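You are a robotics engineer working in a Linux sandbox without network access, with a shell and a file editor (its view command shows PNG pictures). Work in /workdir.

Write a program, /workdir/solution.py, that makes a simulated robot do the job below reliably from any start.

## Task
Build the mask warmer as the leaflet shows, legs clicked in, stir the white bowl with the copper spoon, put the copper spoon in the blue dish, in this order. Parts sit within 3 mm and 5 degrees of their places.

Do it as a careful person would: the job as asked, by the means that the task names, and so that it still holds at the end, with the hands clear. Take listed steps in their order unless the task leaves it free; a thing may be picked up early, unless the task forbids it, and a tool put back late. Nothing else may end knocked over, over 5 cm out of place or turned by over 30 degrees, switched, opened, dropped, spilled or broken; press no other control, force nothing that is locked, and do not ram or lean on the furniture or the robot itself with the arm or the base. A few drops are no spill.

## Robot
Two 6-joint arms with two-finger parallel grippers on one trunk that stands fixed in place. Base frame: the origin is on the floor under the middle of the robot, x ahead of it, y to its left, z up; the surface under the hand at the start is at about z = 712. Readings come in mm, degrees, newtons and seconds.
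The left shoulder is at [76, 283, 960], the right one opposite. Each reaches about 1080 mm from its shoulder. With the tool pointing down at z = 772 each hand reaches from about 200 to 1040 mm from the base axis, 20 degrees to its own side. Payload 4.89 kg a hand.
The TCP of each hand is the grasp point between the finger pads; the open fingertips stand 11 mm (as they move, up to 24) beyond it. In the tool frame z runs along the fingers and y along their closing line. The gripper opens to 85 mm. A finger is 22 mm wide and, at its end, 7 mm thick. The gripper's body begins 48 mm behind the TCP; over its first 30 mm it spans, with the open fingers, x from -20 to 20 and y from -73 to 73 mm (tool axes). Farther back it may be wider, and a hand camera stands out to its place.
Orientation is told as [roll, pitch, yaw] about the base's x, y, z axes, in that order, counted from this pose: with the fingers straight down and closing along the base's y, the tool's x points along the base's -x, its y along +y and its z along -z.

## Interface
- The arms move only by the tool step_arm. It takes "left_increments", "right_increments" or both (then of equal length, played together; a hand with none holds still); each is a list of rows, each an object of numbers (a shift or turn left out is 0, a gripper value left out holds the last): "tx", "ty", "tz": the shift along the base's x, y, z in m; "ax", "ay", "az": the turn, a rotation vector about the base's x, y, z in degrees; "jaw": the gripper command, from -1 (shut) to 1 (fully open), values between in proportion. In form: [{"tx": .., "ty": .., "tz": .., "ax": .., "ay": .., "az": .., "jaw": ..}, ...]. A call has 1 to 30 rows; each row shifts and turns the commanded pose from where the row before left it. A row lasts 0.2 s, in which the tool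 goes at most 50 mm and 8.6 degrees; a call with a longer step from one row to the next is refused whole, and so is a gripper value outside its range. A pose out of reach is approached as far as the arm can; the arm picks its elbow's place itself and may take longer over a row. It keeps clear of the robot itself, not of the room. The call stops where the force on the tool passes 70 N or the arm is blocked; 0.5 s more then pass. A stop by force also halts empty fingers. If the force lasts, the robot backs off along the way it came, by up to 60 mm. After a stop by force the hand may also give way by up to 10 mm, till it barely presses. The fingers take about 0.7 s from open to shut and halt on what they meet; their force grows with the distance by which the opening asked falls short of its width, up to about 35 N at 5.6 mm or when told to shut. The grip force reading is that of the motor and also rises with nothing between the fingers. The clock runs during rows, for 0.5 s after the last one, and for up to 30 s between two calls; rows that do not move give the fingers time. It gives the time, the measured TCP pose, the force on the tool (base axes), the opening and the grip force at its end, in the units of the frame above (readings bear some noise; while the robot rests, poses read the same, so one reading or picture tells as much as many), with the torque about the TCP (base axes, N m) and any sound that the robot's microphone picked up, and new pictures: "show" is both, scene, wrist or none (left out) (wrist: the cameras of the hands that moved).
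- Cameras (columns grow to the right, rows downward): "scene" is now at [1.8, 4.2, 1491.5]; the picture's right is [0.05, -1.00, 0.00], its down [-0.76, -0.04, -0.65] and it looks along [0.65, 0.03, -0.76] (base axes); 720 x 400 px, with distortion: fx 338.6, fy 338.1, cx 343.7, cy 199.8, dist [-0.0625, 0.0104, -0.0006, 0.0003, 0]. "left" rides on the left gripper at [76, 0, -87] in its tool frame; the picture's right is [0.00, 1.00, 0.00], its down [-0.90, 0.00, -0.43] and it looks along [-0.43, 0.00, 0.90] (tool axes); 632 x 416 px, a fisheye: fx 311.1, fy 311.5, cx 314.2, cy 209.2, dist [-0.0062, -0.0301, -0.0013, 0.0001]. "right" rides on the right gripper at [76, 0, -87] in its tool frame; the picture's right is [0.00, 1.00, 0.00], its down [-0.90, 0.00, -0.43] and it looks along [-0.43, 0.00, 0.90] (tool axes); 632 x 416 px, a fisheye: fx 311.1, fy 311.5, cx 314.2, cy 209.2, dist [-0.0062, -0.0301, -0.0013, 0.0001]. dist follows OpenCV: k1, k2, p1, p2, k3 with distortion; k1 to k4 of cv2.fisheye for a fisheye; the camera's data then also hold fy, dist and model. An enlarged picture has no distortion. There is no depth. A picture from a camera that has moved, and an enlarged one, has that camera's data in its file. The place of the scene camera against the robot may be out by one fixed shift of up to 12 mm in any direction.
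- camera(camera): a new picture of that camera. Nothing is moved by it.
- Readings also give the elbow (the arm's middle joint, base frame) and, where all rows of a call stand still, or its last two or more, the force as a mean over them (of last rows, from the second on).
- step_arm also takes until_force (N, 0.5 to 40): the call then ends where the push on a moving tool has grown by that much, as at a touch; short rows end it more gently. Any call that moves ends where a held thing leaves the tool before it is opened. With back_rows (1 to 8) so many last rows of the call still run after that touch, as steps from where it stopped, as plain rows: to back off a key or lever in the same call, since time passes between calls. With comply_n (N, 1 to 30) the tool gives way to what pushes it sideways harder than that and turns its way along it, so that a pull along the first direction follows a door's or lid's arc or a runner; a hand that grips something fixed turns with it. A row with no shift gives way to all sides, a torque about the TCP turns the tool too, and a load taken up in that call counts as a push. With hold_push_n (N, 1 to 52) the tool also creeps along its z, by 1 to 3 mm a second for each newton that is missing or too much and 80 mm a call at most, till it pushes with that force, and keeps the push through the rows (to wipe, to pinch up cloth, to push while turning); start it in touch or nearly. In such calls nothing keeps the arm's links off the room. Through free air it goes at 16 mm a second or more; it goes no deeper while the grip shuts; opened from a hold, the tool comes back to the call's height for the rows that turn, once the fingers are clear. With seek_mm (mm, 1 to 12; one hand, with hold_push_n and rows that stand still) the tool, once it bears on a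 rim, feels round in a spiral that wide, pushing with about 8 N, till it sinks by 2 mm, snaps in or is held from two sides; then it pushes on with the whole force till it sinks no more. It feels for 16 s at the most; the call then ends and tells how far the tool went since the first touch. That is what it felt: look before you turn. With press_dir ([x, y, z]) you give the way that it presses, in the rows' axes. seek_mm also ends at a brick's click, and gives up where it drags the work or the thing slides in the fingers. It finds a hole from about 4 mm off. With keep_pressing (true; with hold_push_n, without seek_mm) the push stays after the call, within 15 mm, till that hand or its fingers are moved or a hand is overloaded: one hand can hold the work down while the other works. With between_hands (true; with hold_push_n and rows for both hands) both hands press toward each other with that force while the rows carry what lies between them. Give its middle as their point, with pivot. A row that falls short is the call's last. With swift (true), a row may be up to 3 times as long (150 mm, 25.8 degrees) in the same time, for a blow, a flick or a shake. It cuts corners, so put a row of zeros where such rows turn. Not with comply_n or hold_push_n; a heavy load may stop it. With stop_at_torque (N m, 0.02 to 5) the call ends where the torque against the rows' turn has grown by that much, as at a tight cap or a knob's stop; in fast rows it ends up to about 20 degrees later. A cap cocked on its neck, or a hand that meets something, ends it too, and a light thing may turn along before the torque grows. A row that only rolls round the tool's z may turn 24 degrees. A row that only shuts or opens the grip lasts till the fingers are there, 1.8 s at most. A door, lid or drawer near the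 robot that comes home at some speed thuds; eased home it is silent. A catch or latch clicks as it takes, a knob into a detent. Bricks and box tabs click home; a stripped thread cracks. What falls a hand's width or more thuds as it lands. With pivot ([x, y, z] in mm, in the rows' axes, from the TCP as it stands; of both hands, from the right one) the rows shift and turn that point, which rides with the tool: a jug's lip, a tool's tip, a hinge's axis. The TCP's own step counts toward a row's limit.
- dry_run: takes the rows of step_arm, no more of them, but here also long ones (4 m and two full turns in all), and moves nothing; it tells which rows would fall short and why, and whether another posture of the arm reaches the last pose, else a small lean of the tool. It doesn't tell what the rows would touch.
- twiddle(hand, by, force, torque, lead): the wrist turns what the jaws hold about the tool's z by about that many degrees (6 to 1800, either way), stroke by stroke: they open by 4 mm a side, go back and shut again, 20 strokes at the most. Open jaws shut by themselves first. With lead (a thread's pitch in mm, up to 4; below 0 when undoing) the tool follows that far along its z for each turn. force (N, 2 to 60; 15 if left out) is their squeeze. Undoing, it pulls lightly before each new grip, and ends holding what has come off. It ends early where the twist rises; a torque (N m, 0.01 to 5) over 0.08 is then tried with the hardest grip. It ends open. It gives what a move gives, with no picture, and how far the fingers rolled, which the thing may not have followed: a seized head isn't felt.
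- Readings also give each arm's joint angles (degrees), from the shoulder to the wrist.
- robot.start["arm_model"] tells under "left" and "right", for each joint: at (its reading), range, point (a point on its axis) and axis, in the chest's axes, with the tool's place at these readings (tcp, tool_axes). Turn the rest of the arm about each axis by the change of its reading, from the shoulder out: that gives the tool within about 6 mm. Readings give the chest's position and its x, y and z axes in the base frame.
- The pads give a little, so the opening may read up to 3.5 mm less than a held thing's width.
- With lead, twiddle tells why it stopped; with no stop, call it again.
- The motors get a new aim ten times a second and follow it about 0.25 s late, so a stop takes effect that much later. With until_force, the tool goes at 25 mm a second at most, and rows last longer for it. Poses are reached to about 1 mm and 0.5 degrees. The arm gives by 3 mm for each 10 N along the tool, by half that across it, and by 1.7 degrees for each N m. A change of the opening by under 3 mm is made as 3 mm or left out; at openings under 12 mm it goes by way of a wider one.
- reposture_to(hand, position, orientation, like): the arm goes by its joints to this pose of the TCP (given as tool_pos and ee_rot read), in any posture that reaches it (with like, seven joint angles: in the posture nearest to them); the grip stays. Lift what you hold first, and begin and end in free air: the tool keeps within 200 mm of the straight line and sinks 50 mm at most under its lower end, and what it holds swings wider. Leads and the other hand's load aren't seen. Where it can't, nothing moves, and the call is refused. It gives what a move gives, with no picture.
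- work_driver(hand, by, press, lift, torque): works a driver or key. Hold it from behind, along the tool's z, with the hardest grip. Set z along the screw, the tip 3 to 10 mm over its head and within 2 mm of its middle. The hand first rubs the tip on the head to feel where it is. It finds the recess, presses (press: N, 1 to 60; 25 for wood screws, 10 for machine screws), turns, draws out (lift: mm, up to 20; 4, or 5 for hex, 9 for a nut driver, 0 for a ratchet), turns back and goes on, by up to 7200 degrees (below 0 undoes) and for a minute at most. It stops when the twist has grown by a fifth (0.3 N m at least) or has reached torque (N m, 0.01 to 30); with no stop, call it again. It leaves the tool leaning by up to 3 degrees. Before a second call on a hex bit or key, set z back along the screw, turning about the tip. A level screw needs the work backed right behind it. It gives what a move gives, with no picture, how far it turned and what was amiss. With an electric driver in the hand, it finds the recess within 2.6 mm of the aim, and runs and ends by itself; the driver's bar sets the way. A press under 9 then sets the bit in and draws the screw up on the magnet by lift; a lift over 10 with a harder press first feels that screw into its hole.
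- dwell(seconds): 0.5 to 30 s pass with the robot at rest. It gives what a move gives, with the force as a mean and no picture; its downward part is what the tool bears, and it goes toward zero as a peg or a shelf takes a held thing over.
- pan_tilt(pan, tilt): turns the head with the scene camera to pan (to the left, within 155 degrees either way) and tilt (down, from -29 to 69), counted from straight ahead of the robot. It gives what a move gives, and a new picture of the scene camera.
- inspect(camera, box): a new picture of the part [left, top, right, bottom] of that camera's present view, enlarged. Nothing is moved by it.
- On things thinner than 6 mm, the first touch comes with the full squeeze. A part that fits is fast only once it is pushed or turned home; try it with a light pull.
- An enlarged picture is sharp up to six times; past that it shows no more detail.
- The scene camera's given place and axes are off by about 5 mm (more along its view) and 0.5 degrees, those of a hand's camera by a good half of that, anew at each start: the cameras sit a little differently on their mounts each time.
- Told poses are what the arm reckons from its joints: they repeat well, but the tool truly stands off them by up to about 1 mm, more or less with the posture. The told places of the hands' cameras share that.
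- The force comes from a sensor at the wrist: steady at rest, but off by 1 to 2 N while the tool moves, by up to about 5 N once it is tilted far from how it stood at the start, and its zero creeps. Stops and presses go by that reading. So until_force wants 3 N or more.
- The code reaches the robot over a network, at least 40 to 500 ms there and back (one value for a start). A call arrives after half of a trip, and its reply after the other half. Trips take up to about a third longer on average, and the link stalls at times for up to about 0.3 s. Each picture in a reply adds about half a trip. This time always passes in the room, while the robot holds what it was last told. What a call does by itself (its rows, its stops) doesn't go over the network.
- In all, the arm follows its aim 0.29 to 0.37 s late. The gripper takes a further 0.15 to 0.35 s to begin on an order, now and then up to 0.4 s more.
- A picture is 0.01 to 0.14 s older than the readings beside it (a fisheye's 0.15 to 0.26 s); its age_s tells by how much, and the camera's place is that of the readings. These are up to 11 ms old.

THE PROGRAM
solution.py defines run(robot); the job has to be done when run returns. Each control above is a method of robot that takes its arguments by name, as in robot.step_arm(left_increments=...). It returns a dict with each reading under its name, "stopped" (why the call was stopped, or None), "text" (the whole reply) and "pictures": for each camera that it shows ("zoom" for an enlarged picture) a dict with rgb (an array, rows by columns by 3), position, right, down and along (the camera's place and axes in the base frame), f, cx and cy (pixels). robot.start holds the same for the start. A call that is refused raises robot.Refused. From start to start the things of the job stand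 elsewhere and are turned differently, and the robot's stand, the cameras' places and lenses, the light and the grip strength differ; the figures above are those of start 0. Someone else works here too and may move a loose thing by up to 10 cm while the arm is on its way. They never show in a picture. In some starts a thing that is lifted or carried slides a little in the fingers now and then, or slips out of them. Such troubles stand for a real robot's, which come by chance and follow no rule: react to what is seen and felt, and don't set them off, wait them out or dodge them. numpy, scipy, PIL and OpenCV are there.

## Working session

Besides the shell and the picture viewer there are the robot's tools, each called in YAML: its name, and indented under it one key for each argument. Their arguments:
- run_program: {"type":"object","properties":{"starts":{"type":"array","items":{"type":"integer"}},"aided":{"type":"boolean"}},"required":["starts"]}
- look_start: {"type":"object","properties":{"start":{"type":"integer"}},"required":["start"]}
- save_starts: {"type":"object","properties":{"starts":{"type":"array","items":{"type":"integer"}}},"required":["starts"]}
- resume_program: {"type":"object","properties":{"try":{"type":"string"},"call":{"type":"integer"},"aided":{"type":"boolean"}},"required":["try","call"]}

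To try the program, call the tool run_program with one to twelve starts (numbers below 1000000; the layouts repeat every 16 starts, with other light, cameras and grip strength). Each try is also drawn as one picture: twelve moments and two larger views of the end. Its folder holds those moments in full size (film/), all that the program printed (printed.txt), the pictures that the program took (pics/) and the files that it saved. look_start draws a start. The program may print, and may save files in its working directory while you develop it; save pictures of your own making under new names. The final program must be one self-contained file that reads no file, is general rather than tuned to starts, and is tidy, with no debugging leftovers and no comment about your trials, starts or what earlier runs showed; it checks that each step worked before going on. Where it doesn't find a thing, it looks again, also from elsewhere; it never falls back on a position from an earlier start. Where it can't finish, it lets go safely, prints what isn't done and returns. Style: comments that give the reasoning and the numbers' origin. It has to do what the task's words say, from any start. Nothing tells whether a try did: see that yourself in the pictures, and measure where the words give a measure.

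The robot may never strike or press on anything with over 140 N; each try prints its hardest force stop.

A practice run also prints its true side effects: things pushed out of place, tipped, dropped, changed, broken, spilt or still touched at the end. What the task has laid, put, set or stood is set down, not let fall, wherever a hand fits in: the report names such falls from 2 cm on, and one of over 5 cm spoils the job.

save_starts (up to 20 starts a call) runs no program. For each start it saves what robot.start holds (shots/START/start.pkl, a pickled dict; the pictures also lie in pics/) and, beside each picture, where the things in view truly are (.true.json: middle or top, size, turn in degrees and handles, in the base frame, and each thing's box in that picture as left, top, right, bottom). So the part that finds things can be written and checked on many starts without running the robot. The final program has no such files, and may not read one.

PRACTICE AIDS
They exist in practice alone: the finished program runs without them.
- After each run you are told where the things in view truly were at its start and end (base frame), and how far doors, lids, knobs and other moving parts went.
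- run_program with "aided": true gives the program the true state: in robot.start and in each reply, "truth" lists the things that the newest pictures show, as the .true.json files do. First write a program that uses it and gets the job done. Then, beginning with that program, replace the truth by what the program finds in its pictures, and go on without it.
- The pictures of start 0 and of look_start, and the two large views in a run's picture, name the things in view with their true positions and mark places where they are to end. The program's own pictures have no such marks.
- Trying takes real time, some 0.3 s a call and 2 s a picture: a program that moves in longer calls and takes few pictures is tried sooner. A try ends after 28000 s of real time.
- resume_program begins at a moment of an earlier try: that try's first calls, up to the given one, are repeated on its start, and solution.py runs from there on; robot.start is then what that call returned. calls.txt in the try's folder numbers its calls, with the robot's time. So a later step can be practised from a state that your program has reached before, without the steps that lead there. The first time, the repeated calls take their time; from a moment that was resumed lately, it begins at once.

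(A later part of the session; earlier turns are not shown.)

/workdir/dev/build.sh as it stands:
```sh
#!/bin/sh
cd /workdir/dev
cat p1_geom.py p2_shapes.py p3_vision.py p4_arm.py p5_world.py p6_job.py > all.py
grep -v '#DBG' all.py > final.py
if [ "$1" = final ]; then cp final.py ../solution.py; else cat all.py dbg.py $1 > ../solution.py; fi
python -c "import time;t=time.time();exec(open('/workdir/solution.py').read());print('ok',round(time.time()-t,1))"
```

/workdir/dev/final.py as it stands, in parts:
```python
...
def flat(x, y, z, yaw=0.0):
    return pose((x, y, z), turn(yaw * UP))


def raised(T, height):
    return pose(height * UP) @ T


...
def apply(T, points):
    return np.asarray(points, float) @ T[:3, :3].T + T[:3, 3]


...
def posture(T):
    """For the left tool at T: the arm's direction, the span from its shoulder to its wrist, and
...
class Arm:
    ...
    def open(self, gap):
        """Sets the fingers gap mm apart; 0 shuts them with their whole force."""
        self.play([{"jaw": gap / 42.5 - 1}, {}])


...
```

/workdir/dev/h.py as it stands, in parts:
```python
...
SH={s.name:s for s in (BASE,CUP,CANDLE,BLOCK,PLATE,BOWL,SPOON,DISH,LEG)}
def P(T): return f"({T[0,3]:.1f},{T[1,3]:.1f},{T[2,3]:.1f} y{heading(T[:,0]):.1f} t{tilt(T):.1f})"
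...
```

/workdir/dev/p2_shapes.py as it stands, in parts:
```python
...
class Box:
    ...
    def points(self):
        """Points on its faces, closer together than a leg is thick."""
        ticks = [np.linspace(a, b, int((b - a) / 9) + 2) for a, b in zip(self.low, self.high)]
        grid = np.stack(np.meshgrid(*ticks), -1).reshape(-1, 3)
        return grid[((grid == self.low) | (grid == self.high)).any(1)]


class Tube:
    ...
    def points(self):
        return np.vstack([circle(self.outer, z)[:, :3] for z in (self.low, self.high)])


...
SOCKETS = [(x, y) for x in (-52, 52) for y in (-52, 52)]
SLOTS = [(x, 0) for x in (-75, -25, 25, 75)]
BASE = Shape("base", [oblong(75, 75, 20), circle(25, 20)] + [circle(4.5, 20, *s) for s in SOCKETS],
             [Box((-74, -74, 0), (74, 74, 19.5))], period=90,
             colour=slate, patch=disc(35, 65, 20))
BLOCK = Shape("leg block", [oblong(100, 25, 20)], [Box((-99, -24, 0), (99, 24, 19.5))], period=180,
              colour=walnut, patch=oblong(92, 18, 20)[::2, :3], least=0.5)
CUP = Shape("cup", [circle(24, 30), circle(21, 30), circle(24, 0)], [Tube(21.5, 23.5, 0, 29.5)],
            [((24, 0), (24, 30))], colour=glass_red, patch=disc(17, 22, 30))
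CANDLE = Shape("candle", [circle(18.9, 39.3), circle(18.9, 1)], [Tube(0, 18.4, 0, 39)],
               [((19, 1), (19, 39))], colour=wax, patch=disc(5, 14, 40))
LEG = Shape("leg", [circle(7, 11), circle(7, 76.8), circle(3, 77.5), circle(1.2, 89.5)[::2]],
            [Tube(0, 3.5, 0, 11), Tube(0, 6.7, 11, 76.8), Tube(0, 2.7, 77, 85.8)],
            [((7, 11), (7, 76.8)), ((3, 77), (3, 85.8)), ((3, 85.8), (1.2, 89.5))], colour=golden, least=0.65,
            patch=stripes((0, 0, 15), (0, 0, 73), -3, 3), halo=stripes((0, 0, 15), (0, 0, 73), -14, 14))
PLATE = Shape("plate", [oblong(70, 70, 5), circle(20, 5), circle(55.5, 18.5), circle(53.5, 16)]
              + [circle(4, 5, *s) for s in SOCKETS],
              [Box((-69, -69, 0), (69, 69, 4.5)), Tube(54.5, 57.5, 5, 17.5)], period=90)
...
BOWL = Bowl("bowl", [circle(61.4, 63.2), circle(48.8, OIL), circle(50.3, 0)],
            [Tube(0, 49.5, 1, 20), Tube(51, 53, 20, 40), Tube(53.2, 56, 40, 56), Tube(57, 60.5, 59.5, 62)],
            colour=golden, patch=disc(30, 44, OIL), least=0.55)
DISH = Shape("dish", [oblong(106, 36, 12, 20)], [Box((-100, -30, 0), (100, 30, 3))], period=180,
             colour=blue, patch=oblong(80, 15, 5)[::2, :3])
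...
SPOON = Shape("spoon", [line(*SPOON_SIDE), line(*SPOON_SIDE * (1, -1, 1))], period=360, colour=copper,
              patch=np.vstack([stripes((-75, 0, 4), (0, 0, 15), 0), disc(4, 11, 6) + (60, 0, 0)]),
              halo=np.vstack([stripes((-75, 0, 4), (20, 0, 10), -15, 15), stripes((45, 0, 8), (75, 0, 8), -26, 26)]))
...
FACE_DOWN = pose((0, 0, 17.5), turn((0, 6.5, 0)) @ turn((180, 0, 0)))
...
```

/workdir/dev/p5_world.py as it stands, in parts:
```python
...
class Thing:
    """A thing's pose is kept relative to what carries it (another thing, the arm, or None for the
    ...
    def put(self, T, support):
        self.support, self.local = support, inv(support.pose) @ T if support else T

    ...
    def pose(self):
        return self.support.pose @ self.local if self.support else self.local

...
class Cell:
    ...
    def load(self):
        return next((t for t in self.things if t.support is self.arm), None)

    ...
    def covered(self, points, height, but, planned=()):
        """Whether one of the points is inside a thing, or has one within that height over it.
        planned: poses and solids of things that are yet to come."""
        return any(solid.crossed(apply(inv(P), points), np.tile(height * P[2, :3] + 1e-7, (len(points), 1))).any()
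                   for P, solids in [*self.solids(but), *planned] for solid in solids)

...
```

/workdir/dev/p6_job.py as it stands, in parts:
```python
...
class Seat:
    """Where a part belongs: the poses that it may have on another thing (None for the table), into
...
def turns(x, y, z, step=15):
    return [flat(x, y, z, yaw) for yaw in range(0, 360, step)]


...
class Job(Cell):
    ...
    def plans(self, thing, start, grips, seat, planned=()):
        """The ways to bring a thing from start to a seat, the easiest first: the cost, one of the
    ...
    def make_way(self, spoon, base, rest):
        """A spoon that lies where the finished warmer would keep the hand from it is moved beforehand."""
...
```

```bash
cd /workdir/dev; cat p6_job.py
```

```text
# ------------------------------------------------------------------ grips

def pinch(point, yaw, lean, width, depth=0.0):
    """The hand with the middle of its pads, depth behind the fingertips, over a point. It is raised
    with the lean, so that the lowest corner of the open fingertips is at that point's height."""
    R = tool(yaw, lean)
    tip = np.add(point, abs(R[2, :2]) @ (11, 16) * UP) + depth * (R[:, 2] - R[2, 2] * UP)
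    return pose(tip - fingertip(width) * R[:, 2], R)


class Hold:
    """How a part is taken that lies in the pose rest: the opening that shows it is held, the opening
    to come and go with, and the hand's poses, each with a cost. The spare ones only do for moving
    it elsewhere. With feel, the fingertips go down till they touch."""

    def __init__(self, width, gap, grips, spare=(), feel=False, rest=pose()):
        self.width, self.gap, self.feel, self.rest = width, gap, feel, rest
        self.grips, self.spare = ([(cost, inv(rest) @ grip) for cost, grip in some] for some in (grips, spare))


YAWS = range(0, 360, 15)


def round_hold(width, height):
    """Across an upright cylinder, with the fingertips at this height."""
    return Hold(width, width + 24, [((lean / 12) ** 2, pinch((0, 0, height), yaw, (0, lean), width, 8))
                                    for yaw in YAWS for lean in (0, -10, 10, -20, 20, -30)])


def wall_pinch(radius, z, yaw, lean, depth=0.0):
    """Astride a round wall, on the side of the hand's y that the radius's sign gives."""
    return pinch(turn(yaw * UP) @ (0, radius, z), yaw, lean, 5, depth)


def spoon_hold(rest):
    """By the edges of its handle, where that is wide enough not to roll over. Fingers that point
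    toward the spoon's bowl leave less to turn for stirring, and the camera is best on that side,
    where it sees the tip. Close beside the warmer the hand has to lean far to clear the plate."""
    grips = [(cost + (side / 7) ** 2 + ((24 - lean) / 6) ** 2, pinch((-50, 0, 0), yaw, (side, way * lean), 12, 6))
             for cost, yaw, way in ((0, 180, 1), (3, 0, -1)) for side in (-5, 0, 5) for lean in range(0, 37, 6)]
    spare = [((x + 50) / 4 + side ** 2 / 9 + (lean / 20) ** 2, pinch((x, 0, 0), yaw, (side, lean), 12, 6))
             for x in (-50, -30) for yaw in (0, 180) for side in (-5, 0, 5) for lean in range(-30, 61, 10)]
    return Hold(12, 23, grips, spare, feel=True, rest=rest)


HOLDS = {
    # The fingertips end 3 mm over the base once the cup is in its recess, which is 13 mm deep.
    CUP: round_hold(48, 16),
    # Likewise over the cup's rim, which is 26 mm over its floor.
    CANDLE: round_hold(38, 28.5),
    # Low enough for the whole pad to lie on the leg.
    LEG: round_hold(14, 42),
    # By its ring, away from the corners, where the pins come through. The ring is only 13 mm high,
    # so the fingertips stand on the plate and help to keep it level. It has 16 facets, and the corner
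    # between two should lie on the deep side of a leaning pad: that makes the 6 degrees.
    PLATE: Hold(5, 20, [((lean / 10) ** 2, wall_pinch(55.7 * side, 5, yaw + 6 * side * np.sign(lean), (0, lean), 6))
                        for yaw in np.arange(0, 360, 22.5) if yaw % 90 != 45
                        for side in (-1, 1) for lean in range(-21, 22, 7)], feel=True),
    # By its wall, 24 mm deep. The wall and the lip flare by 13 degrees; with the fingers at that
    # slant the bowl hangs level.
    BOWL: Hold(7, 30, [((lean / 8) ** 2, wall_pinch(53.5 * side, 37.5, yaw, (-13 * side, lean)))
                       for yaw in YAWS for side in (-1, 1) for lean in (0, -10, 10)]),
    SPOON: spoon_hold(pose()),
}
HOLDS_WHEN_FALLEN = {
    # From over its top end, half way to level, so that the hand leans as much again to stand it up.
    LEG: Hold(14, 28, [(x * x / 50 + ((abs(lean) - 45) / 10) ** 2, pinch((6 + x, 0, 0), yaw, (0, lean), 14, 10))
                       for x in (-10, 0, 10) for yaw, lean in ((0, 55), (0, 45), (0, 35), (180, -35))],
              [(x * x / 50 + (side / 7) ** 2 + (lean / 20) ** 2, pinch((x, 0, 0), yaw, (side, lean), 14, 10))
               for x in (-20, 0, 20) for yaw in (0, 180) for side in (-10, 0, 10) for lean in range(-30, 46, 15)],
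              feel=True, rest=ON_ITS_SIDE),
    SPOON: spoon_hold(FACE_DOWN),
}


def strain(T):
    """What a pose of the hand costs. With the last joint near 0 the camera is on the robot's
    side, away from the leaflet. Reach is best kept to spare, also for coming down from above."""
    _, span, roll = posture(raised(T, 90))
    return (roll / 70) ** 2 + (max(0, span - 765) / 15) ** 2 if span < 807 and within_reach(T, 10) else np.inf


class Seat:
    """Where a part belongs: the poses that it may have on another thing (None for the table), into
    which it sinks by depth. Within slack of the bottom it may be let go."""

    def __init__(self, support, poses, depth=0, slack=3):
        self.support, self.poses, self.depth, self.slack = support, poses, depth, slack

    def place(self, local):
        return self.support.pose @ local if self.support else local


def turns(x, y, z, step=15):
    return [flat(x, y, z, yaw) for yaw in range(0, 360, step)]


# ------------------------------------------------------------------ the job

# Empty fingers shut to nothing; the thinnest thing that they can hold is the spoon's handle, 2 mm.
EMPTY = 1.0


class Job(Cell):
    def __init__(self, robot):
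        super().__init__(robot)
        self.hold, self.origin, self.mishaps = None, None, 0

    # -------------------------------------------------------------- taking

    def plans(self, thing, start, grips, seat, planned=()):
        """The ways to bring a thing from start to a seat, the easiest first: the cost, one of the
        grips, and the thing's pose on the seat."""
        gap = self.hold.gap

        @functools.cache
        def free(index):
            return thing is self.load or self.clear(start @ grips[index][1], gap, [thing, thing.support], planned)

        costs = [cost + (0 if thing is self.load else strain(start @ grip)) for cost, grip in grips]
        ways = [(cost + strain(seat.place(local) @ grips[index][1]), index, local)
                for index, cost in enumerate(costs) if cost < np.inf for local in seat.poses]
        for cost, index, local in sorted(ways, key=lambda way: way[0]):
            grip = grips[index][1]
            if cost < np.inf and free(index) and self.clear(seat.place(local) @ grip, gap, [thing, seat.support]):
                yield cost, grip, local

    def vacancies(self, thing):
        """Poses in which a thing could lie as it does now, between the places where things have been
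        found to stand and at least 20 mm from all others; those with the most room first."""
        ground = Delaunay(np.vstack(self.ground))
        others = KDTree(np.vstack([t.points[:, :2] for t in self.things if t is not thing]))
        rooms = []
        for x, y in itertools.product(*map(np.arange, ground.min_bound, ground.max_bound, (30, 30))):
            for T in turns(x, y, self.table, 30):
                points = apply(T @ self.hold.rest, thing.shape.points[::4])
                if ground.find_simplex(points[:, :2]).min() >= 0:
                    rooms.append((others.query(points[:, :2])[0].min(), T @ self.hold.rest))
        return (T for room, T in sorted(rooms, key=lambda room: -room[0])
                if room > 20 and not self.covered([thing.shape.middle(T)], 200, [thing]))

    def make_room(self, thing, seat, planned=()):
        """Moves a thing that can't be seated from how it lies to where it can, if there is a way."""
        places = [(cost, T) for T in itertools.islice(self.vacancies(thing), 80)
                  for cost, _, _ in itertools.islice(self.plans(thing, T, self.hold.grips, seat, planned), 1)]
        aside = Seat(None, [T for _, T in sorted(places, key=lambda place: place[0])[:25]])
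        for _, grip, place in self.plans(thing, thing.pose, self.hold.grips + self.hold.spare, aside):
            self.pick(thing, grip)
            return self.lay_down(place, None)

    def size_up(self, thing):
        self.locate(thing)
        self.hold = (HOLDS if tilt(thing.pose) < 50 else HOLDS_WHEN_FALLEN).get(thing.shape, HOLDS[thing.shape])

    def take(self, thing, seat):
        """Finds a thing and picks it up with a grip that will do for its seat."""
        if thing.doubtful:
            self.locate(seat.support)
        for _ in range(2):
            self.size_up(thing)
            for _, grip, _ in self.plans(thing, thing.pose, self.hold.grips, seat):
                return self.pick(thing, grip)
            self.make_room(thing, seat)
        raise Trouble(f"there is no room to take the {thing.shape.name}")

    def make_way(self, spoon, base, rest):
        """A spoon that lies where the finished warmer would keep the hand from it is moved beforehand."""
        if self.load:
            self.lay_down(*self.origin)
        warmer = [(base.pose, WARMER)]
        self.size_up(spoon)
        if not any(self.plans(spoon, spoon.pose, self.hold.grips, rest, warmer)):
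            for thing in self.things:
                if thing is not spoon and not thing.support:
                    self.locate(thing)
            self.make_room(spoon, rest, warmer)

    def pick(self, thing, grip):
        arm, hold = self.arm, self.hold
        arm.open(hold.gap)
        lift = thing.top + 15 - apply(thing.pose @ grip, hand_points(hold.gap))[:, 2].min()
        self.travel(raised(thing.pose @ grip, lift))
        if not self.confirm(thing):
            raise Trouble(f"the {thing.shape.name} is no longer there")
        thing.doubtful = True
        goal = thing.pose @ grip
        arm.move(raised(goal, lift))
        if not arm.creep(raised(goal, 4 if hold.feel else 0), 4, 7) and hold.feel:
            arm.creep(raised(goal, -4), 1.5, 3.5)
        if not -5 < arm.pose[2, 3] - goal[2, 3] < 3:
            raise Trouble(f"the fingers did not get down around the {thing.shape.name}")
        if not self.confirm(thing) or apart(thing.pose @ grip, arm.pose) > 3:
            raise Trouble(f"the {thing.shape.name} is not between the fingers")
        arm.open(0)
        if not self.gripping():
            arm.open(hold.gap)
            raise Trouble(f"the fingers did not shut on the {thing.shape.name}")
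        self.origin, self.mishaps = (thing.pose, thing.support), 0
        thing.put(thing.pose, arm)
        # Shutting has drawn it to the middle between the pads.
        thing.local[1, 3] = inv(grip)[1, 3]
        self.lift(30)

    def lift(self, height):
        """A load that slips on the way up may be left hanging by its rim, and would fall on the way.
        So one that has slid by half the depth of the shallowest grip goes straight back down."""
        self.arm.move(raised(self.arm.pose, height), 6)
        try:
            if self.check_load() > 5:
                raise Trouble(f"the {self.load.shape.name} has slid down in the fingers")
        except Trouble:
            if self.arm.gap > EMPTY:
                self.arm.creep(raised(self.arm.pose, -height), 3, 4)
            self.let_go(*self.origin)
            raise

    def gripping(self):
        """The pads give, so the opening may read up to 3.5 mm short."""
        return -3.5 < self.arm.gap - self.hold.width < 4

    def check_load(self):
        """Measures how the load sits in the fingers, and tells how far it has slid between the pads."""
        thing, hand = self.load, self.arm.pose
        if not self.gripping():
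            raise Trouble(f"the {thing.shape.name} has slipped out or turned over")
        pads = apply(hand, (0, 0, fingertip(self.arm.gap) - 8))
        x, y, z = hand[:3, :3].T
        sag = 3 if thing.shape in (PLATE, BOWL) else 0.8
        freedom = [(*(size * axis), 0, 0, 0) for size, axis in ((0.6, x), (0.5, y), (2, UP))]
        freedom += [about(thing.pose, pads, axis) for axis in (sag * x, 3 * y, 0.4 * sag * z)]
        # The spoon's highlights run like its edges and would lead a needless search astray.
        T = self.recognise([self.look(thing.middle, thing.shape.size + 12)], thing, thing.pose, freedom,
                           stride=1, enough=0.6 if thing.shape is SPOON else 1)
        if T is None:
            raise Trouble(f"the {thing.shape.name} is not in the fingers as it was taken")
        slide = norm(apply(T @ inv(thing.pose), pads) - pads)
        print('   in hand', thing.shape.name, (T[:3,3]-thing.pose[:3,3]).round(1), turn_vector(T@inv(thing.pose))@hand[:3,:3], 'w', self.arm.gap, 'slide', round(slide,1)) #DBG
        thing.put(T, self.arm)
        return slide

    # -------------------------------------------------------------- putting

    def seating(self, seat):
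        """The way round in which the load is easiest to seat."""
        for _, _, local in self.plans(self.load, self.load.pose, [(0, inv(self.load.local))], seat):
            return local
        raise Trouble(f"there is no room to put the {self.load.shape.name}")

    def bring(self, seat, local):
        """Carries the load over a pose on its seat, 15 mm above all that stands there, and measures
        both from there. It is brought again if it has turned by more degrees than the seat has slack."""
        for _ in range(4):
            place = seat.place(local)
            top = max(t.top for t in self.things if t is not self.load and apart(t.pose, place) < 80)
            lift = top + 15 - apply(place, self.load.shape.points)[:, 2].min()
            self.travel(raised(place @ inv(self.load.local), lift))
            if not self.confirm(seat.support):
                self.locate(seat.support)
                continue
            self.check_load()
            if norm(turn_vector(self.load.pose @ inv(seat.place(local)))) < seat.slack:
                return
        raise Trouble(f"the {self.load.shape.name} could not be brought over its place")

    def line_up(self, place, above):
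        """Brings the load exactly over a place. The arm's aim goes in steps of a millimetre and
        half a degree, so what the first move leaves is made up in whole millimetres."""
        arm = self.arm
        arm.move(raised(place @ inv(self.load.local), above), 12)
        miss = np.round(0.9 * (place - self.load.pose)[:2, 3])
        if miss.any():
            arm.move(pose((*miss, 0)) @ arm.pose)

    def click_in(self, place):
        """Pushes a leg home. A light push first sinks a foot that is in its hole, which is 11 mm
        deep. Only one that stays high gets the spiral, which from inside would drag the base about."""
        arm = self.arm
        clicked = arm.push(12)
        if not clicked and self.load.pose[2, 3] - place[2, 3] > 6:
            arm.ease_off()
            clicked = arm.push(30, seek_mm=4)
        for force in (30, 42):
            if not clicked and self.load.pose[2, 3] - place[2, 3] < 6:
                clicked = arm.push(force)
        arm.ease_off()
        if not clicked:
            raise Trouble("the leg did not click")

    def let_go(self, T, support):
        thing = self.load
        self.arm.open(self.hold.gap)
        thing.put(T, support)
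        self.arm.move(raised(self.arm.pose, 45), 20)

    def lay_down(self, T, support):
        """Sets the load down by feel."""
        goal = T @ inv(self.load.local)
        self.travel(raised(goal, 40))
        self.arm.creep(raised(goal, -15), 2, 4)
        self.let_go(T, support)

    def set_down(self, seat):
        arm, thing = self.arm, self.load
        local = self.seating(seat)
        self.bring(seat, local)
        place = seat.place(local)
        self.line_up(place, seat.depth + 5)
        arm.creep(raised(arm.pose, place[2, 3] - thing.pose[2, 3] - 3), 2, 4)

        def high():
            return thing.pose[2, 3] - place[2, 3] > seat.slack

        if thing.shape is LEG:
            self.click_in(place)
        elif high():
            # It may only have slid down in the fingers.
            self.check_load()
            if high():
                arm.push(8, seek_mm=4)
                arm.ease_off()
            if high():
                raise Trouble(f"the {thing.shape.name} did not go into its place")
        self.let_go(place, seat.support)

    def check_seated(self, thing):
        """The parts of the warmer have to sit within 3 mm and 5 degrees; the spoon has room in its dish."""
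        place, loose = thing.pose, thing.shape is SPOON
        self.arm.open(85)
        view = self.visit(thing.middle, thing.shape.radius + 40, 230)
        freedom = SLIDES if loose else np.diag([2, 2, 1, 2, 2, 2 if thing.shape.period else 0])
        T = self.recognise([view], thing, place, freedom, stride=0.5 if loose else 1, enough=1)
        if T is None or norm(T[:3, 3] - place[:3, 3]) > (12 if loose else 3) or tilt(inv(place) @ T) > 4:
            thing.put(place, None)
            raise Trouble(f"the {thing.shape.name} does not sit in its place")
        thing.put(pose((*(T - place)[:2, 3], 0)) @ place, thing.support)
        thing.doubtful = False

    def put(self, thing, seat):
        if not self.load:
            self.take(thing, seat)
        self.set_down(seat)
        # A leg's click has told that it is home.
        if thing.shape is not LEG:
            self.check_seated(thing)

    # -------------------------------------------------------------- stirring

    def over_oil(self, bowl, roll):
        """Measures the bowl, with the camera looking down past the spoon."""
        for _ in range(3):
            self.travel(self.viewpoint(bowl.middle, 280, roll))
            if self.confirm(bowl):
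                return
            self.locate(bowl)
        raise Trouble("the bowl was not seen from above")

    def specks(self, bowl):
        """The share of the oil's middle that is taken up by pale drops that are not mixed in.
        A drop is 0.8 bluer, in logarithms, than the oil around it and under 21 mm wide."""
        middle = apply(bowl.pose, (0, 0, OIL))
        view = self.look(middle, 70)
        pickle.dump(dict(picture=view.picture,camera=view.camera,hand=self.arm.pose,gap=self.arm.gap,bowl=bowl.pose,spoon=self.load.pose),open(f'oil{self.robot._c}.pkl','wb')) #DBG
        ticks = np.arange(-40.0, 41)
        grid = np.stack([*np.meshgrid(ticks, ticks), np.zeros((81, 81))], -1)
        pale = sample(view.logs, view.project(middle + grid)) @ np.float32([-1, 0, 1])
        drops = cv2.morphologyEx(pale, cv2.MORPH_TOPHAT, cv2.getStructuringElement(cv2.MORPH_ELLIPSE, (21, 21)))
        return np.mean(drops[norm(grid, axis=2) < 28] > 0.25)

    def go_round(self, spoon, bowl, widest):
        # Nearly upright, all of the spoon goes round the bowl's middle. Its tip is 4 mm over the
        # bowl's floor, which is 6.5 mm thick, so that it doesn't drag and turn in the fingers.
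        upright = pose((3, 0, 10.5), turn((0, 82, 0))) @ pose(-apply(self.hold.rest, SPOON_SIDE[-1])) @ self.hold.rest
        middle = bowl.pose @ self.seating(Seat(bowl, [T @ upright for T in turns(0, 0, 0)])) @ inv(spoon.local)
        self.travel(raised(middle, 75))
        if self.arm.creep(middle, 4, 4):
            raise Trouble("the spoon did not get down into the bowl")
        # The oil mixes only where the spoon passes several times, so the 20 rounds widen from the middle.
        for done in np.arange(1, 241).reshape(10, 24) / 12:
            radii = np.interp(done, (0, 0.5, 11, 19.5, 20), (0, 10, widest, widest, 0))
            if self.gripping():
                self.arm.follow([pose(turn(360 * n * UP) @ (r, 0, 0)) @ middle for r, n in zip(radii, done)])
        self.arm.move(raised(middle, 75), 12)

    def mixed(self, bowl):
        """A lamp's reflection looks like a drop, but not from every side."""
        for roll in (0, 50):
            self.over_oil(bowl, roll)
            print('   specks after', round(self.specks(bowl), 3), 'w', self.arm.gap, bowl.local[:2,3].round(1)) #DBG
            if self.specks(bowl) < 0.02:
                return True
        return False

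    def stir(self, spoon, bowl, ring, rest):
        def centred():
            return bowl.support is ring.support and norm(bowl.local[:2, 3]) < 3

        if self.load is not spoon:
            if not centred():
                self.put(bowl, ring)
            self.locate(rest.support)
            self.take(spoon, rest)
        self.over_oil(bowl, 0)
        print('   specks before', round(self.specks(bowl), 3), bowl.local[:2,3].round(1)) #DBG
        # The bowl is 50 mm in radius and the spoon 33 mm wide, which leaves 33 mm to go round in.
        for widest in (25, 29):
            self.check_load()
            self.go_round(spoon, bowl, widest)
            if self.mixed(bowl) and centred():
                return
            if not centred():
                break
        # The spoon may not sit in the fingers as it is reckoned to, so it is taken anew.
        self.lay_down(*self.origin)
        raise Trouble("the oil is not mixed yet" if centred() else "the bowl has shifted in its ring")

    # -------------------------------------------------------------- the steps

    def survey(self):
        Arm(self.robot, "right").move(pose(PARK["right"], tool(-30)))
        overview = self.overview()
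        self.things = []
        for shape in (BASE, BLOCK, DISH, BOWL, PLATE, CUP, CANDLE, SPOON):
            self.things.append(Thing(shape, self.guesses(overview, shape)[0]))
        block = self.things[1]
        self.things += [Thing(LEG, block.pose @ flat(*slot, 9), block) for slot in SLOTS]

    def measure(self, base):
        self.locate(base)
        self.feel_table(base)
        self.calibrate(base)

    def recover(self):
        """Gets the hand back into free air after a trouble. A grip that has failed twice is given up."""
        self.arm.ease_off()
        if self.load:
            self.arm.open(0)
        if self.load and self.arm.gap < EMPTY:
            self.load.put(flat(*self.load.middle[:2], self.table), None)
        self.arm.move(raised(self.arm.pose, np.clip(self.safe_height(self.arm.pose) - self.arm.pose[2, 3], 0, 100)), 10)
        self.mishaps += 1
        if self.load and self.mishaps >= 2:
            self.lay_down(*self.origin)

    def attempt(self, task, step):
        """Tries a step till it works, and tells whether it did."""
        for tries in range(7):
            try:
                if tries:
                    self.recover()
                step()
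                return True
            except (Trouble, self.robot.Refused) as trouble:
                print(f"Trouble ({task}): {trouble}")
        return False

    def put_leg(self, legs, base, socket):
        leg = self.load or min((leg for leg in legs if leg.support is not base),
                               key=lambda leg: (leg.support is not None, norm(leg.pose[:3, 3] - SHOULDER)))
        self.put(leg, Seat(base, turns(*socket, 9.5), 11))

    def steps(self):
        """The job, in its order. The seats' heights and depths follow from the parts' sizes."""
        base, _, dish, bowl, plate, cup, candle, spoon, *legs = self.things
        ring = Seat(plate, turns(0, 0, 5), 14, slack=6)
        rest = Seat(dish, [T @ face for T in turns(0, 0, 3.5, 180) for face in (pose(), FACE_DOWN)], 12, slack=8)
        # The far legs go in first, so that the hand need not reach over the others.
        sockets = sorted(SOCKETS, key=lambda s: -norm(apply(base.pose, (*s, 0)) - SHOULDER))
        return [("measure the base", lambda: self.measure(base)),
                ("set the cup in the base", lambda: self.put(cup, Seat(base, turns(0, 0, 7), 13))),
                ("set the candle in the cup", lambda: self.put(candle, Seat(cup, turns(0, 0, 4), 26))),
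                ("keep the spoon within reach", lambda: self.make_way(spoon, base, rest)),
                *((f"click in leg {n}", functools.partial(self.put_leg, legs, base, socket))
                  for n, socket in enumerate(sockets, 1)),
                ("lay the plate on the legs", lambda: self.put(plate, Seat(base, turns(0, 0, 86, 90), 12))),
                ("set the bowl in the ring", lambda: self.put(bowl, ring)),
                ("stir the bowl", lambda: self.stir(spoon, bowl, ring, rest)),
                ("lay the spoon in the dish", lambda: self.put(spoon, rest)),
                ("check that the warmer still stands", lambda: self.check_seated(bowl))]

    def withdraw(self):
        if self.load:
            self.lay_down(*self.origin)
        self.travel(pose(PARK["left"], tool(0)))


def run(robot):
    job = Job(robot)
    if not job.attempt("survey the table", job.survey):
        print("Not done: the whole job.")
        return
    steps = job.steps()
    while steps and job.attempt(*steps[0]):
        steps.pop(0)
    job.attempt("take the hand away", job.withdraw)
    print("Not done: " + "; ".join(task for task, _ in steps) + "." if steps else "The job is done.")
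```

```bash
cd /workdir/dev; cat dbg.py t6.py lg.sh ov.py h.py; head -c 700 layouts.json
```

```text
# ===== development only
import time, os, pickle, traceback
_J=[None]; _n=[0]; _log=[]
def _t(): return f"[{_J[0].robot._t:.0f}s c{_J[0].robot._c}]"
def _p(T): return f"({T[0,3]:.1f},{T[1,3]:.1f},{T[2,3]:.1f} y{heading(T[:,0]):.1f} t{tilt(T):.1f})"
def _draw(v,sh,T,others):
    im=np.uint8(v.picture['rgb'])[...,::-1].copy()
    m=edge_matches(v,sh,T,1.0,others)
    if len(m[0]):
        px=v.project(apply(T,m[0])); ok=m[3]&(abs(((px-m[1])*m[2]).sum(1))<max(1.2,.5/v.pixel(T[:3,3])))
        for p,k in zip(px,ok): cv2.circle(im,tuple(np.int32(p*4)),4,(0,255,0) if k else (255,0,255),-1,cv2.LINE_AA,2)
    return im
_rec=Cell.recognise
def _recognise(self,views,thing,T,freedom,*a,**k):
    import sys
    who=sys._getframe(1).f_code.co_name; view=views[-1]
    r=_rec(self,views,thing,T,freedom,*a,**k); others=self.solids(but=[thing])
    F=r if r is not None else fit(views,thing.shape,T,freedom,others)
    sh,c=agreement(views,thing.shape,F,others); _n[0]+=1
    print(_t(),f"#{_n[0]} {who} {thing.shape.name} {'ok' if r is not None else 'NO'} {_p(F)} d={(F[:3,3]-T[:3,3]).round(1)} r={turn_vector(F@inv(T)).round(1)} ag={sh:.2f}/{c} col={colour_share(view,thing.shape,F,others):.2f}")
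    cv2.imwrite(f"ov{_n[0]:03d}.jpg",_draw(view,thing.shape,F,others))
    if len(views)>1: cv2.imwrite(f"ov{_n[0]:03d}far.jpg",_draw(views[0],thing.shape,F,others))
    pickle.dump(dict(picture=dict(view.picture,rgb=cv2.imencode('.jpg',np.uint8(view.picture['rgb']),[1,97])[1]),camera=view.camera,hand=self.arm.pose,gap=self.arm.gap,name=thing.shape.name,T=T,F=F,freedom=np.array(freedom,float),things=[(t.shape.name,t.pose) for t in self.things if t is not thing]),open(f"rec{_n[0]:03d}.pkl",'wb'))
    return r
Cell.recognise=_recognise
_init=Trouble.__init__
def _tinit(self,*a): _init(self,*a); print(_t(),'TROUBLE',str(a[0])[:330])
Trouble.__init__=_tinit
def _wrap(cls,name,after):
    f=getattr(cls,name)
    def g(self,*a,**k):
        r=f(self,*a,**k); print(_t(),name,after(self,r,*a)); return r
    setattr(cls,name,g)
_wrap(Cell,'calibrate',lambda s,r,*a:(s.mount_error.round(2),_p(a[0].pose)))
_wrap(Cell,'feel_table',lambda s,r,*a:round(s.table,2))
def _before(cls,name,say):
    f=getattr(cls,name)
    def g(self,*a,**k):
        print(_t(),name,say(self,*a)); return f(self,*a,**k)
    setattr(cls,name,g)
_before(Job,'pick',lambda s,th,g:(th.shape.name,_p(th.pose),np.round(posture(th.pose@g)),(s.hold.rest@g)[:3,2:].T.round(2).tolist(),'camx',round((s.hold.rest@g)[0,0],1)))
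_before(Job,'bring',lambda s,se,lo:np.round(posture(se.place(lo)@inv(s.load.local))))
_before(Job,'lay_down',lambda s,T,su:_p(T))
_before(Job,'make_room',lambda s,th,*a:th.shape.name)
_wrap(Job,'survey',lambda s,r:[(t.shape.name,t.pose[:2,3].round().tolist()) for t in s.things[:8]])
_wrap(Cell,'seek',lambda s,r,th:(th.shape.name,_p(th.pose)))
_wrap(Job,'line_up',lambda s,r,pl,*a:(s.load.pose[:3,3]-pl[:3,3]).round(2))
_wrap(Arm,'creep',lambda s,r,g,*a:(r,(s.pose[:3,3]-g[:3,3]).round(1),s.reply['left_ft_force'],_p(_J[0].load.pose) if _J[0].load else ''))
_wrap(Arm,'ease_off',lambda s,r:(s.reply['left_tool_pos'],s.reply['left_ft_force']))
class _Robot:
    def __init__(s,r): s._r=r; s._t=0; s._c=0; s.start=r.start; s.Refused=r.Refused
    def __getattr__(s,n):
        f=getattr(s._r,n)
        def g(**k):
            r=f(**k); s._c+=1; s._t=r.get('time_s',s._t)
            if n=='step_arm':
                ex=[l[:260] for l in r['text'].split('\n') if not l.startswith(('left','right','time_s','chest','head pan','truth')) and 'the force on the tool changed' not in l and l.strip()]
                rows=k.get('left_increments',[{}])
                if ex or 'hold_push_n' in k or rows[0].get('jaw')==-1: print(_t(),'   ',r['left_tool_pos'],'w',r['left_grip_width'],'g',r['left_grip_force'],'F',r['left_ft_force'],ex)
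            return r
        return g
_jinit=Job.__init__
def _ji(self,robot): _J[0]=self; _jinit(self,robot)
Job.__init__=_ji
_run=run
def run(robot):
    import sys,io,contextlib
    np.set_printoptions(suppress=True,precision=1,linewidth=200)
    t0=time.process_time(); out=io.StringIO()
    with contextlib.redirect_stdout(out):
        try: _run(_Robot(robot))
        except Exception: print(traceback.format_exc()[-900:])
    open('log.txt','w').write(out.getvalue())
    L=out.getvalue().strip().split('\n')
    print('cpu',round(time.process_time()-t0),[l.replace('TROUBLE ','')[:75] for l in L if 'TROUBLE' in l][:7],'|',L[-1][:100])
exec(open('h.py').read())
from multiprocessing import Pool
LAY=json.load(open('layouts.json'))
d=pickle.load(open('/workdir/shots/0/start.pkl','rb'))
class R: start=d
def scene(i):
    L=LAY[i]; T={k:flat(v[0],v[1],712,v[2]) for k,v in L.items() if v}
    j=Job(R)
    base=Thing(BASE,T['base']); plate=Thing(PLATE,raised(T['base'],86),base); bowl=Thing(BOWL,raised(T['base'],91),plate)
    spoon=Thing(SPOON,T['spoon']); dish=Thing(DISH,T['dish']); j.things=[base,plate,bowl,spoon,dish]+[Thing(LEG,T['base']@flat(*s,9.5),base) for s in SOCKETS]
    if 'block' in T: j.things.append(Thing(BLOCK,T['block']))
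    j.ground=[apply(T[k],SH[{'block':'leg block'}.get(k,k)].points)[:,:2] for k in T if k in ('base','cup','candle','block','plate','bowl','spoon','dish')]
    return j,base,bowl,spoon,dish
def one(a):
    i,face=a; j,base,bowl,spoon,dish=scene(i); out=f'{i} {face} '
    if face: spoon.put(spoon.pose@FACE_DOWN,None)
    j.hold=(HOLDS_WHEN_FALLEN if face else HOLDS)[SPOON]
    rest=Seat(dish,[T@f for T in turns(0,0,3.5,180) for f in (pose(),FACE_DOWN)],12)
    t=time.time(); p=next(j.plans(spoon,spoon.pose,j.hold.grips,rest),None)
    def desc(g):
        g=j.hold.rest@g; return f"x{g[0,3]:.0f} z{g[:3,2].round(2)} cam{'tip' if g[0,0]>0 else 'hdl'}"
    if not p:
        j.pick=lambda th,g:print('    ',i,'spare',desc(g),np.round(posture(th.pose@g)))
        j.lay_down=lambda T,s:(print('    ',i,'to',P(T),'from',P(spoon.pose)),spoon.put(T,s))
        j.make_room(spoon,rest); p=next(j.plans(spoon,spoon.pose,j.hold.grips,rest),None)
        if not p: return out+'NONE'
    c,g,seat=p; out+=desc(g)+f' pick {np.round(posture(spoon.pose@g))}'
    spoon.support=j.arm; spoon.local=inv(g)
    V=j.viewpoint(bowl.middle,280)
    up=pose((2,0,10.5),turn((0,82,0)))@pose(-apply(j.hold.rest,SPOON_SIDE[-1]))@j.hold.rest
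    M=bowl.pose@j.seating(Seat(bowl,[T@up for T in turns(0,0,0)]))@g
    return out+f' stir {np.round(posture(M))} way {max(posture(T)[1] for T in route(V,raised(M,75),30)):.0f} dish {np.round(posture(dish.pose@seat@g))} t{time.time()-t:.1f}'
if __name__=='__main__':
    with Pool(4) as p:
        for o in p.imap(one,[(i,f) for f in (0,) for i in range(16)]): print(o)
#!/bin/sh
# lg.sh run start from_call to_call
awk -v a=$3 -v b=$4 '{ if (match($0,/^\[[0-9]+s c[0-9]+\]/)) { s=substr($0,RSTART,RLENGTH); sub(/.* c/,"",s); sub(/\]/,"",s); c=s+0 } if (c>=a && c<=b) print }' /workdir/runs/$1_start$2/log.txt | grep -v "^  File\|~~~\|^    [a-z]\|ease_off" | sed 's/array//g; s/  */ /g' | cut -c1-${5:-190}
exec(open('/workdir/dev/h.py').read())
ims=[]
for a in sys.argv[3:]:
    run,s,n=a.split(':'); d=rec(f'{run}_start{s}',int(n)); v=d['view']
    k=2
    im=draw(v,[(d['shape'],d['F'],d['others'])],k)
    px=v.project(apply(d['F'],d['shape'].points))*k; px=px[v.inside(px/k,0)]; c=(px.min(0)+px.max(0))/2; h=np.ptp(px,axis=0).max()/2+25
    x0,y0=np.maximum(c-h,0).astype(int); x1,y1=(c+h).astype(int)
    im=im[y0:y1,x0:x1].copy(); ims.append(im)
sheet(ims,int(sys.argv[1]),w=int(sys.argv[2]))
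import pickle,glob,json,time,sys
for f in ('p1_geom','p2_shapes','p3_vision','p4_arm','p5_world','p6_job'): exec(open(f'/workdir/dev/{f}.py').read())
np.set_printoptions(suppress=True,linewidth=200,precision=2)
SH={s.name:s for s in (BASE,CUP,CANDLE,BLOCK,PLATE,BOWL,SPOON,DISH,LEG)}
def P(T): return f"({T[0,3]:.1f},{T[1,3]:.1f},{T[2,3]:.1f} y{heading(T[:,0]):.1f} t{tilt(T):.1f})"
def pic(path):
    d=json.load(open(path+'.json')); d['rgb']=cv2.imread(path+'.png')[...,::-1].copy(); return d
def rec(run,n):
    """view, shape, T, freedom, others, hand, gap of a recognise call"""
    d=pickle.load(open(glob.glob(f'/workdir/runs/{run}*/rec{n:03d}.pkl')[0],'rb'))
    d['picture']['rgb']=cv2.imdecode(d['picture']['rgb'],1)
    v=View(d['picture'],[(d['hand'],hand_solids(d['gap']))]); v.camera=d['camera']
    d['view']=v; d['shape']=SH[d['name']]; d['others']=[(T,SH[n].solids) for n,T in d['things']]
    return d
def draw(v,items,scale=1):
    im=cv2.resize(np.uint8(v.picture['rgb'])[...,::-1],None,fx=scale,fy=scale,interpolation=cv2.INTER_CUBIC).copy()
    for sh,T,*o in items:
        o=o[0] if o else ()
        m=edge_matches(v,sh,T,1.0,o)
        if not len(m[0]): continue
        px=v.project(apply(T,m[0])); ok=m[3]&(abs(((px-m[1])*m[2]).sum(1))<max(1.2,.5/v.pixel(T[:3,3])))
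        for p,k in zip(px,ok): cv2.circle(im,tuple(np.int32(((p+.5)*scale-.5)*4)),4,(0,255,0) if k else (255,0,255),-1,cv2.LINE_AA,2)
    return im
def sheet(ims,cols,out='/tmp/a.png',w=None):
    w=w or ims[0].shape[1]
    a=[cv2.resize(i,(w,int(i.shape[0]*w/i.shape[1])),interpolation=cv2.INTER_AREA) for i in ims]; rows=[]
    for i in range(0,len(a),cols):
        r=a[i:i+cols]; h=max(x.shape[0] for x in r)
        rows.append(np.hstack([np.pad(x,((0,h-x.shape[0]),(0,0),(0,0))) for x in r]+[np.zeros((h,w,3),np.uint8)]*(cols-len(r))))
    cv2.imwrite(out,np.vstack(rows))
[{"base": [768.0, -4.0, -135.0], "cup": [580.0, -33.0, 127.0], "candle": [462.0, -5.0, 83.0], "plate": [963.0, 151.0, 45.0], "bowl": [645.0, -150.0, -42.0], "spoon": [648.0, 102.0, 61.0], "dish": [537.0, -240.0, -39.0], "leaflet": [995.0, -173.0, -120.0], "block": [831.0, 291.0, -159.0]}, {"base": [803.0, 31.0, -135.0], "cup": [525.0, 36.0, 102.0], "candle": [658.0, 188.0, -63.0], "plate": [999.0, 140.0, 133.0], "bowl": [614.0, -35.0, -48.0], "spoon": [737.0, 166.0, 45.0], "dish": [555.0, -188.0, -41.0], "leaflet": [961.0, -188.0, -140.0], "block": [865.0, 348.5, -137.0]}, {"base": [662, -110, -135], "cup": [446.0, -98.0, 139.0], "candle": [384.0, -167.0, -36.0], "plate": [898.0, 80.0, 164.0
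```

```bash
cd /workdir/dev; cat > t17.py <<'EOF'
exec(open('h.py').read())
from multiprocessing import Pool
LAY=json.load(open('layouts.json'))
d=pickle.load(open('/workdir/shots/0/start.pkl','rb'))
class R: start=d
def one(a):
    i,face,jit=a
    L=LAY[i]; T={k:flat(v[0],v[1],712,v[2]) for k,v in L.items() if v}
    j=Job(R)
    base=Thing(BASE,T['base']); plate=Thing(PLATE,T['plate']); bowl=Thing(BOWL,T['bowl'])
    cup=Thing(CUP,raised(T['base'],7),base); candle=Thing(CANDLE,raised(T['base'],11),cup)
    spoon=Thing(SPOON,T['spoon']); dish=Thing(DISH,T['dish']); j.things=[base,plate,bowl,spoon,dish,cup,candle]
    legs=[]
    if 'block' in T:
        block=Thing(BLOCK,T['block']); j.things.append(block)
        legs=[Thing(LEG,T['block']@flat(*s,9),block) for s in SLOTS]; j.things+=legs
    j.ground=[apply(T[k],SH[{'block':'leg block'}.get(k,k)].points)[:,:2] for k in T if k in ('base','cup','candle','block','plate','bowl','spoon','dish')]
    out=f'{i} {face} '
    if jit:
        rng=np.random.default_rng(jit*100+i)
        for _ in range(100):
            a=rng.uniform(0,2*np.pi); r=rng.uniform(40,100)
            S=pose((r*np.cos(a),r*np.sin(a),0))@T['spoon']
            pts=apply(S,SPOON.points)[:,:2]
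            if KDTree(np.vstack(j.ground[:0]+[t.points[:,:2] for t in j.things if t is not spoon])).query(pts)[0].min()>8 and not j.covered(apply(S,SPOON.points),200,[spoon]): break
        spoon.put(S,None)
    if face: spoon.put(spoon.pose@FACE_DOWN,None)
    j.locate=lambda t:None
    rest=Seat(dish,[T@f for T in turns(0,0,3.5,180) for f in (pose(),FACE_DOWN)],12)
    def desc(g):
        g=j.hold.rest@g; return f"x{g[0,3]:.0f} z{g[:3,2].round(2)} cam{'tip' if g[0,0]>0 else 'hdl'}"
    log=[]
    j.pick=lambda th,g:log.append(f'[spare {desc(g)} {np.round(posture(th.pose@g))}')
    j.lay_down=lambda T,s:(log.append(f'to {P(T)} from {P(spoon.pose)}]'),spoon.put(T,s))
    t=time.time(); j.make_way(spoon,base,rest); t=time.time()-t
    out+=' '.join(log)
    plate.put(raised(T['base'],86),base); bowl.put(raised(T['base'],91),plate)
    for l,s in zip(legs,SOCKETS): l.put(T['base']@flat(*s,9.5),base)
    p=next(j.plans(spoon,spoon.pose,j.hold.grips,rest),None)
    if not p: return out+' NONE'
    c,g,seat=p; out+=f' c{c:.1f} '+desc(g)+f' pick {np.round(posture(spoon.pose@g))} t{t:.1f}'
    return out
if __name__=='__main__':
    with Pool(2) as p:
        for o in p.imap(one,[(i,0,int(sys.argv[1])) for i in range(16)]): print(o)
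EOF
python t17.py 0
```

```text
0 0  c4.7 x-57 z[ 0.41  0.   -0.91] camhdl pick [-30. 572.  91.] t0.2
1 0  c3.8 x-57 z[ 0.41  0.   -0.91] camhdl pick [-21. 562.  64.] t0.0
2 0 [spare x-57 z[ 0.41 -0.   -0.91] camtip [-41. 632. -50.] to (486.1,-92.3,712.0 y-120.0 t0.0) from (533.0,0.0,712.0 y87.0 t0.0)] c5.0 x-57 z[ 0.41  0.   -0.91] camhdl pick [-25. 515. -96.] t7.6
3 0  c3.9 x-57 z[ 0.41  0.   -0.91] camhdl pick [-29. 581.  64.] t0.0
4 0  c2.3 x-56 z[ 0.31 -0.   -0.95] camtip pick [ -1. 521.  60.] t0.1
5 0 [spare x-57 z[ 0.41 -0.   -0.91] camtip [ -36.  470. -101.] to (620.8,142.8,712.0 y180.0 t0.0) from (557.0,87.0,712.0 y44.0 t0.0)] c1.2 x-56 z[ 0.31 -0.   -0.95] camtip pick [-11. 639.  11.] t8.0
6 0  c3.4 x-56 z[ 0.31 -0.   -0.95] camtip pick [ -33.  486. -107.] t0.0
7 0 [spare x-57 z[ 0.41 -0.   -0.91] camtip [-29. 533. -93.] to (420.1,-69.0,712.0 y150.0 t0.0) from (631.0,128.0,712.0 y58.0 t0.0)] c0.0 x-57 z[ 0.41 -0.   -0.91] camtip pick [-39. 650.   8.] t6.0
8 0  c3.9 x-57 z[ 0.41  0.   -0.91] camhdl pick [-28. 479.  67.] t0.0
9 0  c1.2 x-57 z[ 0.41 -0.   -0.91] camtip pick [-41. 525. -74.] t0.1
10 0  c4.4 x-57 z[ 0.41  0.   -0.91] camhdl pick [-42. 574.  82.] t0.0
11 0  c9.7 x-52 z[ 0.1  -0.   -0.99] camtip pick [-22. 576.  59.] t0.3
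12 0  c0.8 x-57 z[ 0.41 -0.   -0.91] camtip pick [  6. 553.  62.] t0.0
13 0 [spare x-57 z[ 0.41 -0.   -0.91] camtip [-15. 754.  10.] to (529.8,-85.3,712.0 y-120.0 t0.0) from (684.0,79.0,712.0 y176.0 t0.0)] c5.0 x-57 z[ 0.41  0.   -0.91] camhdl pick [-22. 548. -98.] t3.9
14 0  c4.2 x-57 z[ 0.41  0.   -0.91] camhdl pick [-31. 601.  75.] t0.1
15 0  c1.6 x-56 z[ 0.31 -0.   -0.95] camtip pick [ -8. 551.  54.] t0.1
```

```bash
cd /workdir/dev; python t17.py 1 | cut -c1-200; ./build.sh
```

```text
0 0  c4.6 x-57 z[ 0.41  0.   -0.91] camhdl pick [-28. 536.  88.] t0.0
1 0  NONE
2 0  c5.9 x-54 z[ 0.21  0.09 -0.97] camtip pick [-30. 593. -62.] t0.2
3 0  c4.0 x-57 z[ 0.41  0.   -0.91] camhdl pick [-34. 609.  69.] t0.1
4 0  c2.2 x-56 z[ 0.31 -0.   -0.95] camtip pick [  3. 522.  56.] t0.1
5 0  c3.0 x-56 z[ 0.31 -0.   -0.95] camtip pick [-43. 489. -93.] t0.0
6 0 [spare x-57 z[ 0.41 -0.   -0.91] camtip [ -33.  518. -107.] to (543.4,106.9,712.0 y-150.0 t0.0) from (620.2,71.3,712.0 y41.0 t0.0)] c1.4 x-56 z[ 0.31 -0.   -0.95] camtip pick [-11. 536.  39.] t6.1
7 0 [spare x-57 z[ 0.41 -0.   -0.91] camtip [-35. 542. -87.] to (420.1,-69.0,712.0 y150.0 t0.0) from (590.1,72.8,712.0 y58.0 t0.0)] c0.0 x-57 z[ 0.41 -0.   -0.91] camtip pick [-39. 650.   8.] t6.3
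8 0  c5.0 x-59 z[ 0.5   0.   -0.87] camhdl pick [-33. 556.  71.] t0.1
9 0  c0.9 x-57 z[ 0.41 -0.   -0.91] camtip pick [-48. 498. -66.] t0.0
10 0  c4.6 x-57 z[ 0.41  0.   -0.91] camhdl pick [-47. 622.  88.] t0.0
11 0 [spare x-50 z[ 0.  0. -1.] camtip [-20. 568.  57.] to (574.4,-89.1,712.0 y150.0 t0.0) from (600.5,33.2,712.0 y-143.0 t0.0)] c4.0 x-54 z[ 0.21 -0.   -0.98] camtip pick [-34. 717.   3.] t6.4
12 0  c0.7 x-57 z[ 0.41 -0.   -0.91] camtip pick [ 10. 619.  58.] t0.0
13 0 [spare x-47 z[-0.17  0.   -0.98] camtip [-15. 635.  11.] to (529.8,-85.3,712.0 y-120.0 t0.0) from (728.3,100.0,712.0 y176.0 t0.0)] c5.0 x-57 z[ 0.41  0.   -0.91] camhdl pick [-22. 548. -98.] t3.8
14 0  c4.3 x-57 z[ 0.41  0.   -0.91] camhdl pick [-34. 629.  79.] t0.0
15 0 [spare x-50 z[ 0.  0. -1.] camtip [-21. 539.  69.] to (457.9,-125.6,712.0 y120.0 t0.0) from (574.5,29.2,712.0 y-132.0 t0.0)] c1.0 x-56 z[ 0.31 -0.   -0.95] camtip pick [-45. 700. -14.] t7.7
ok 0.4
```

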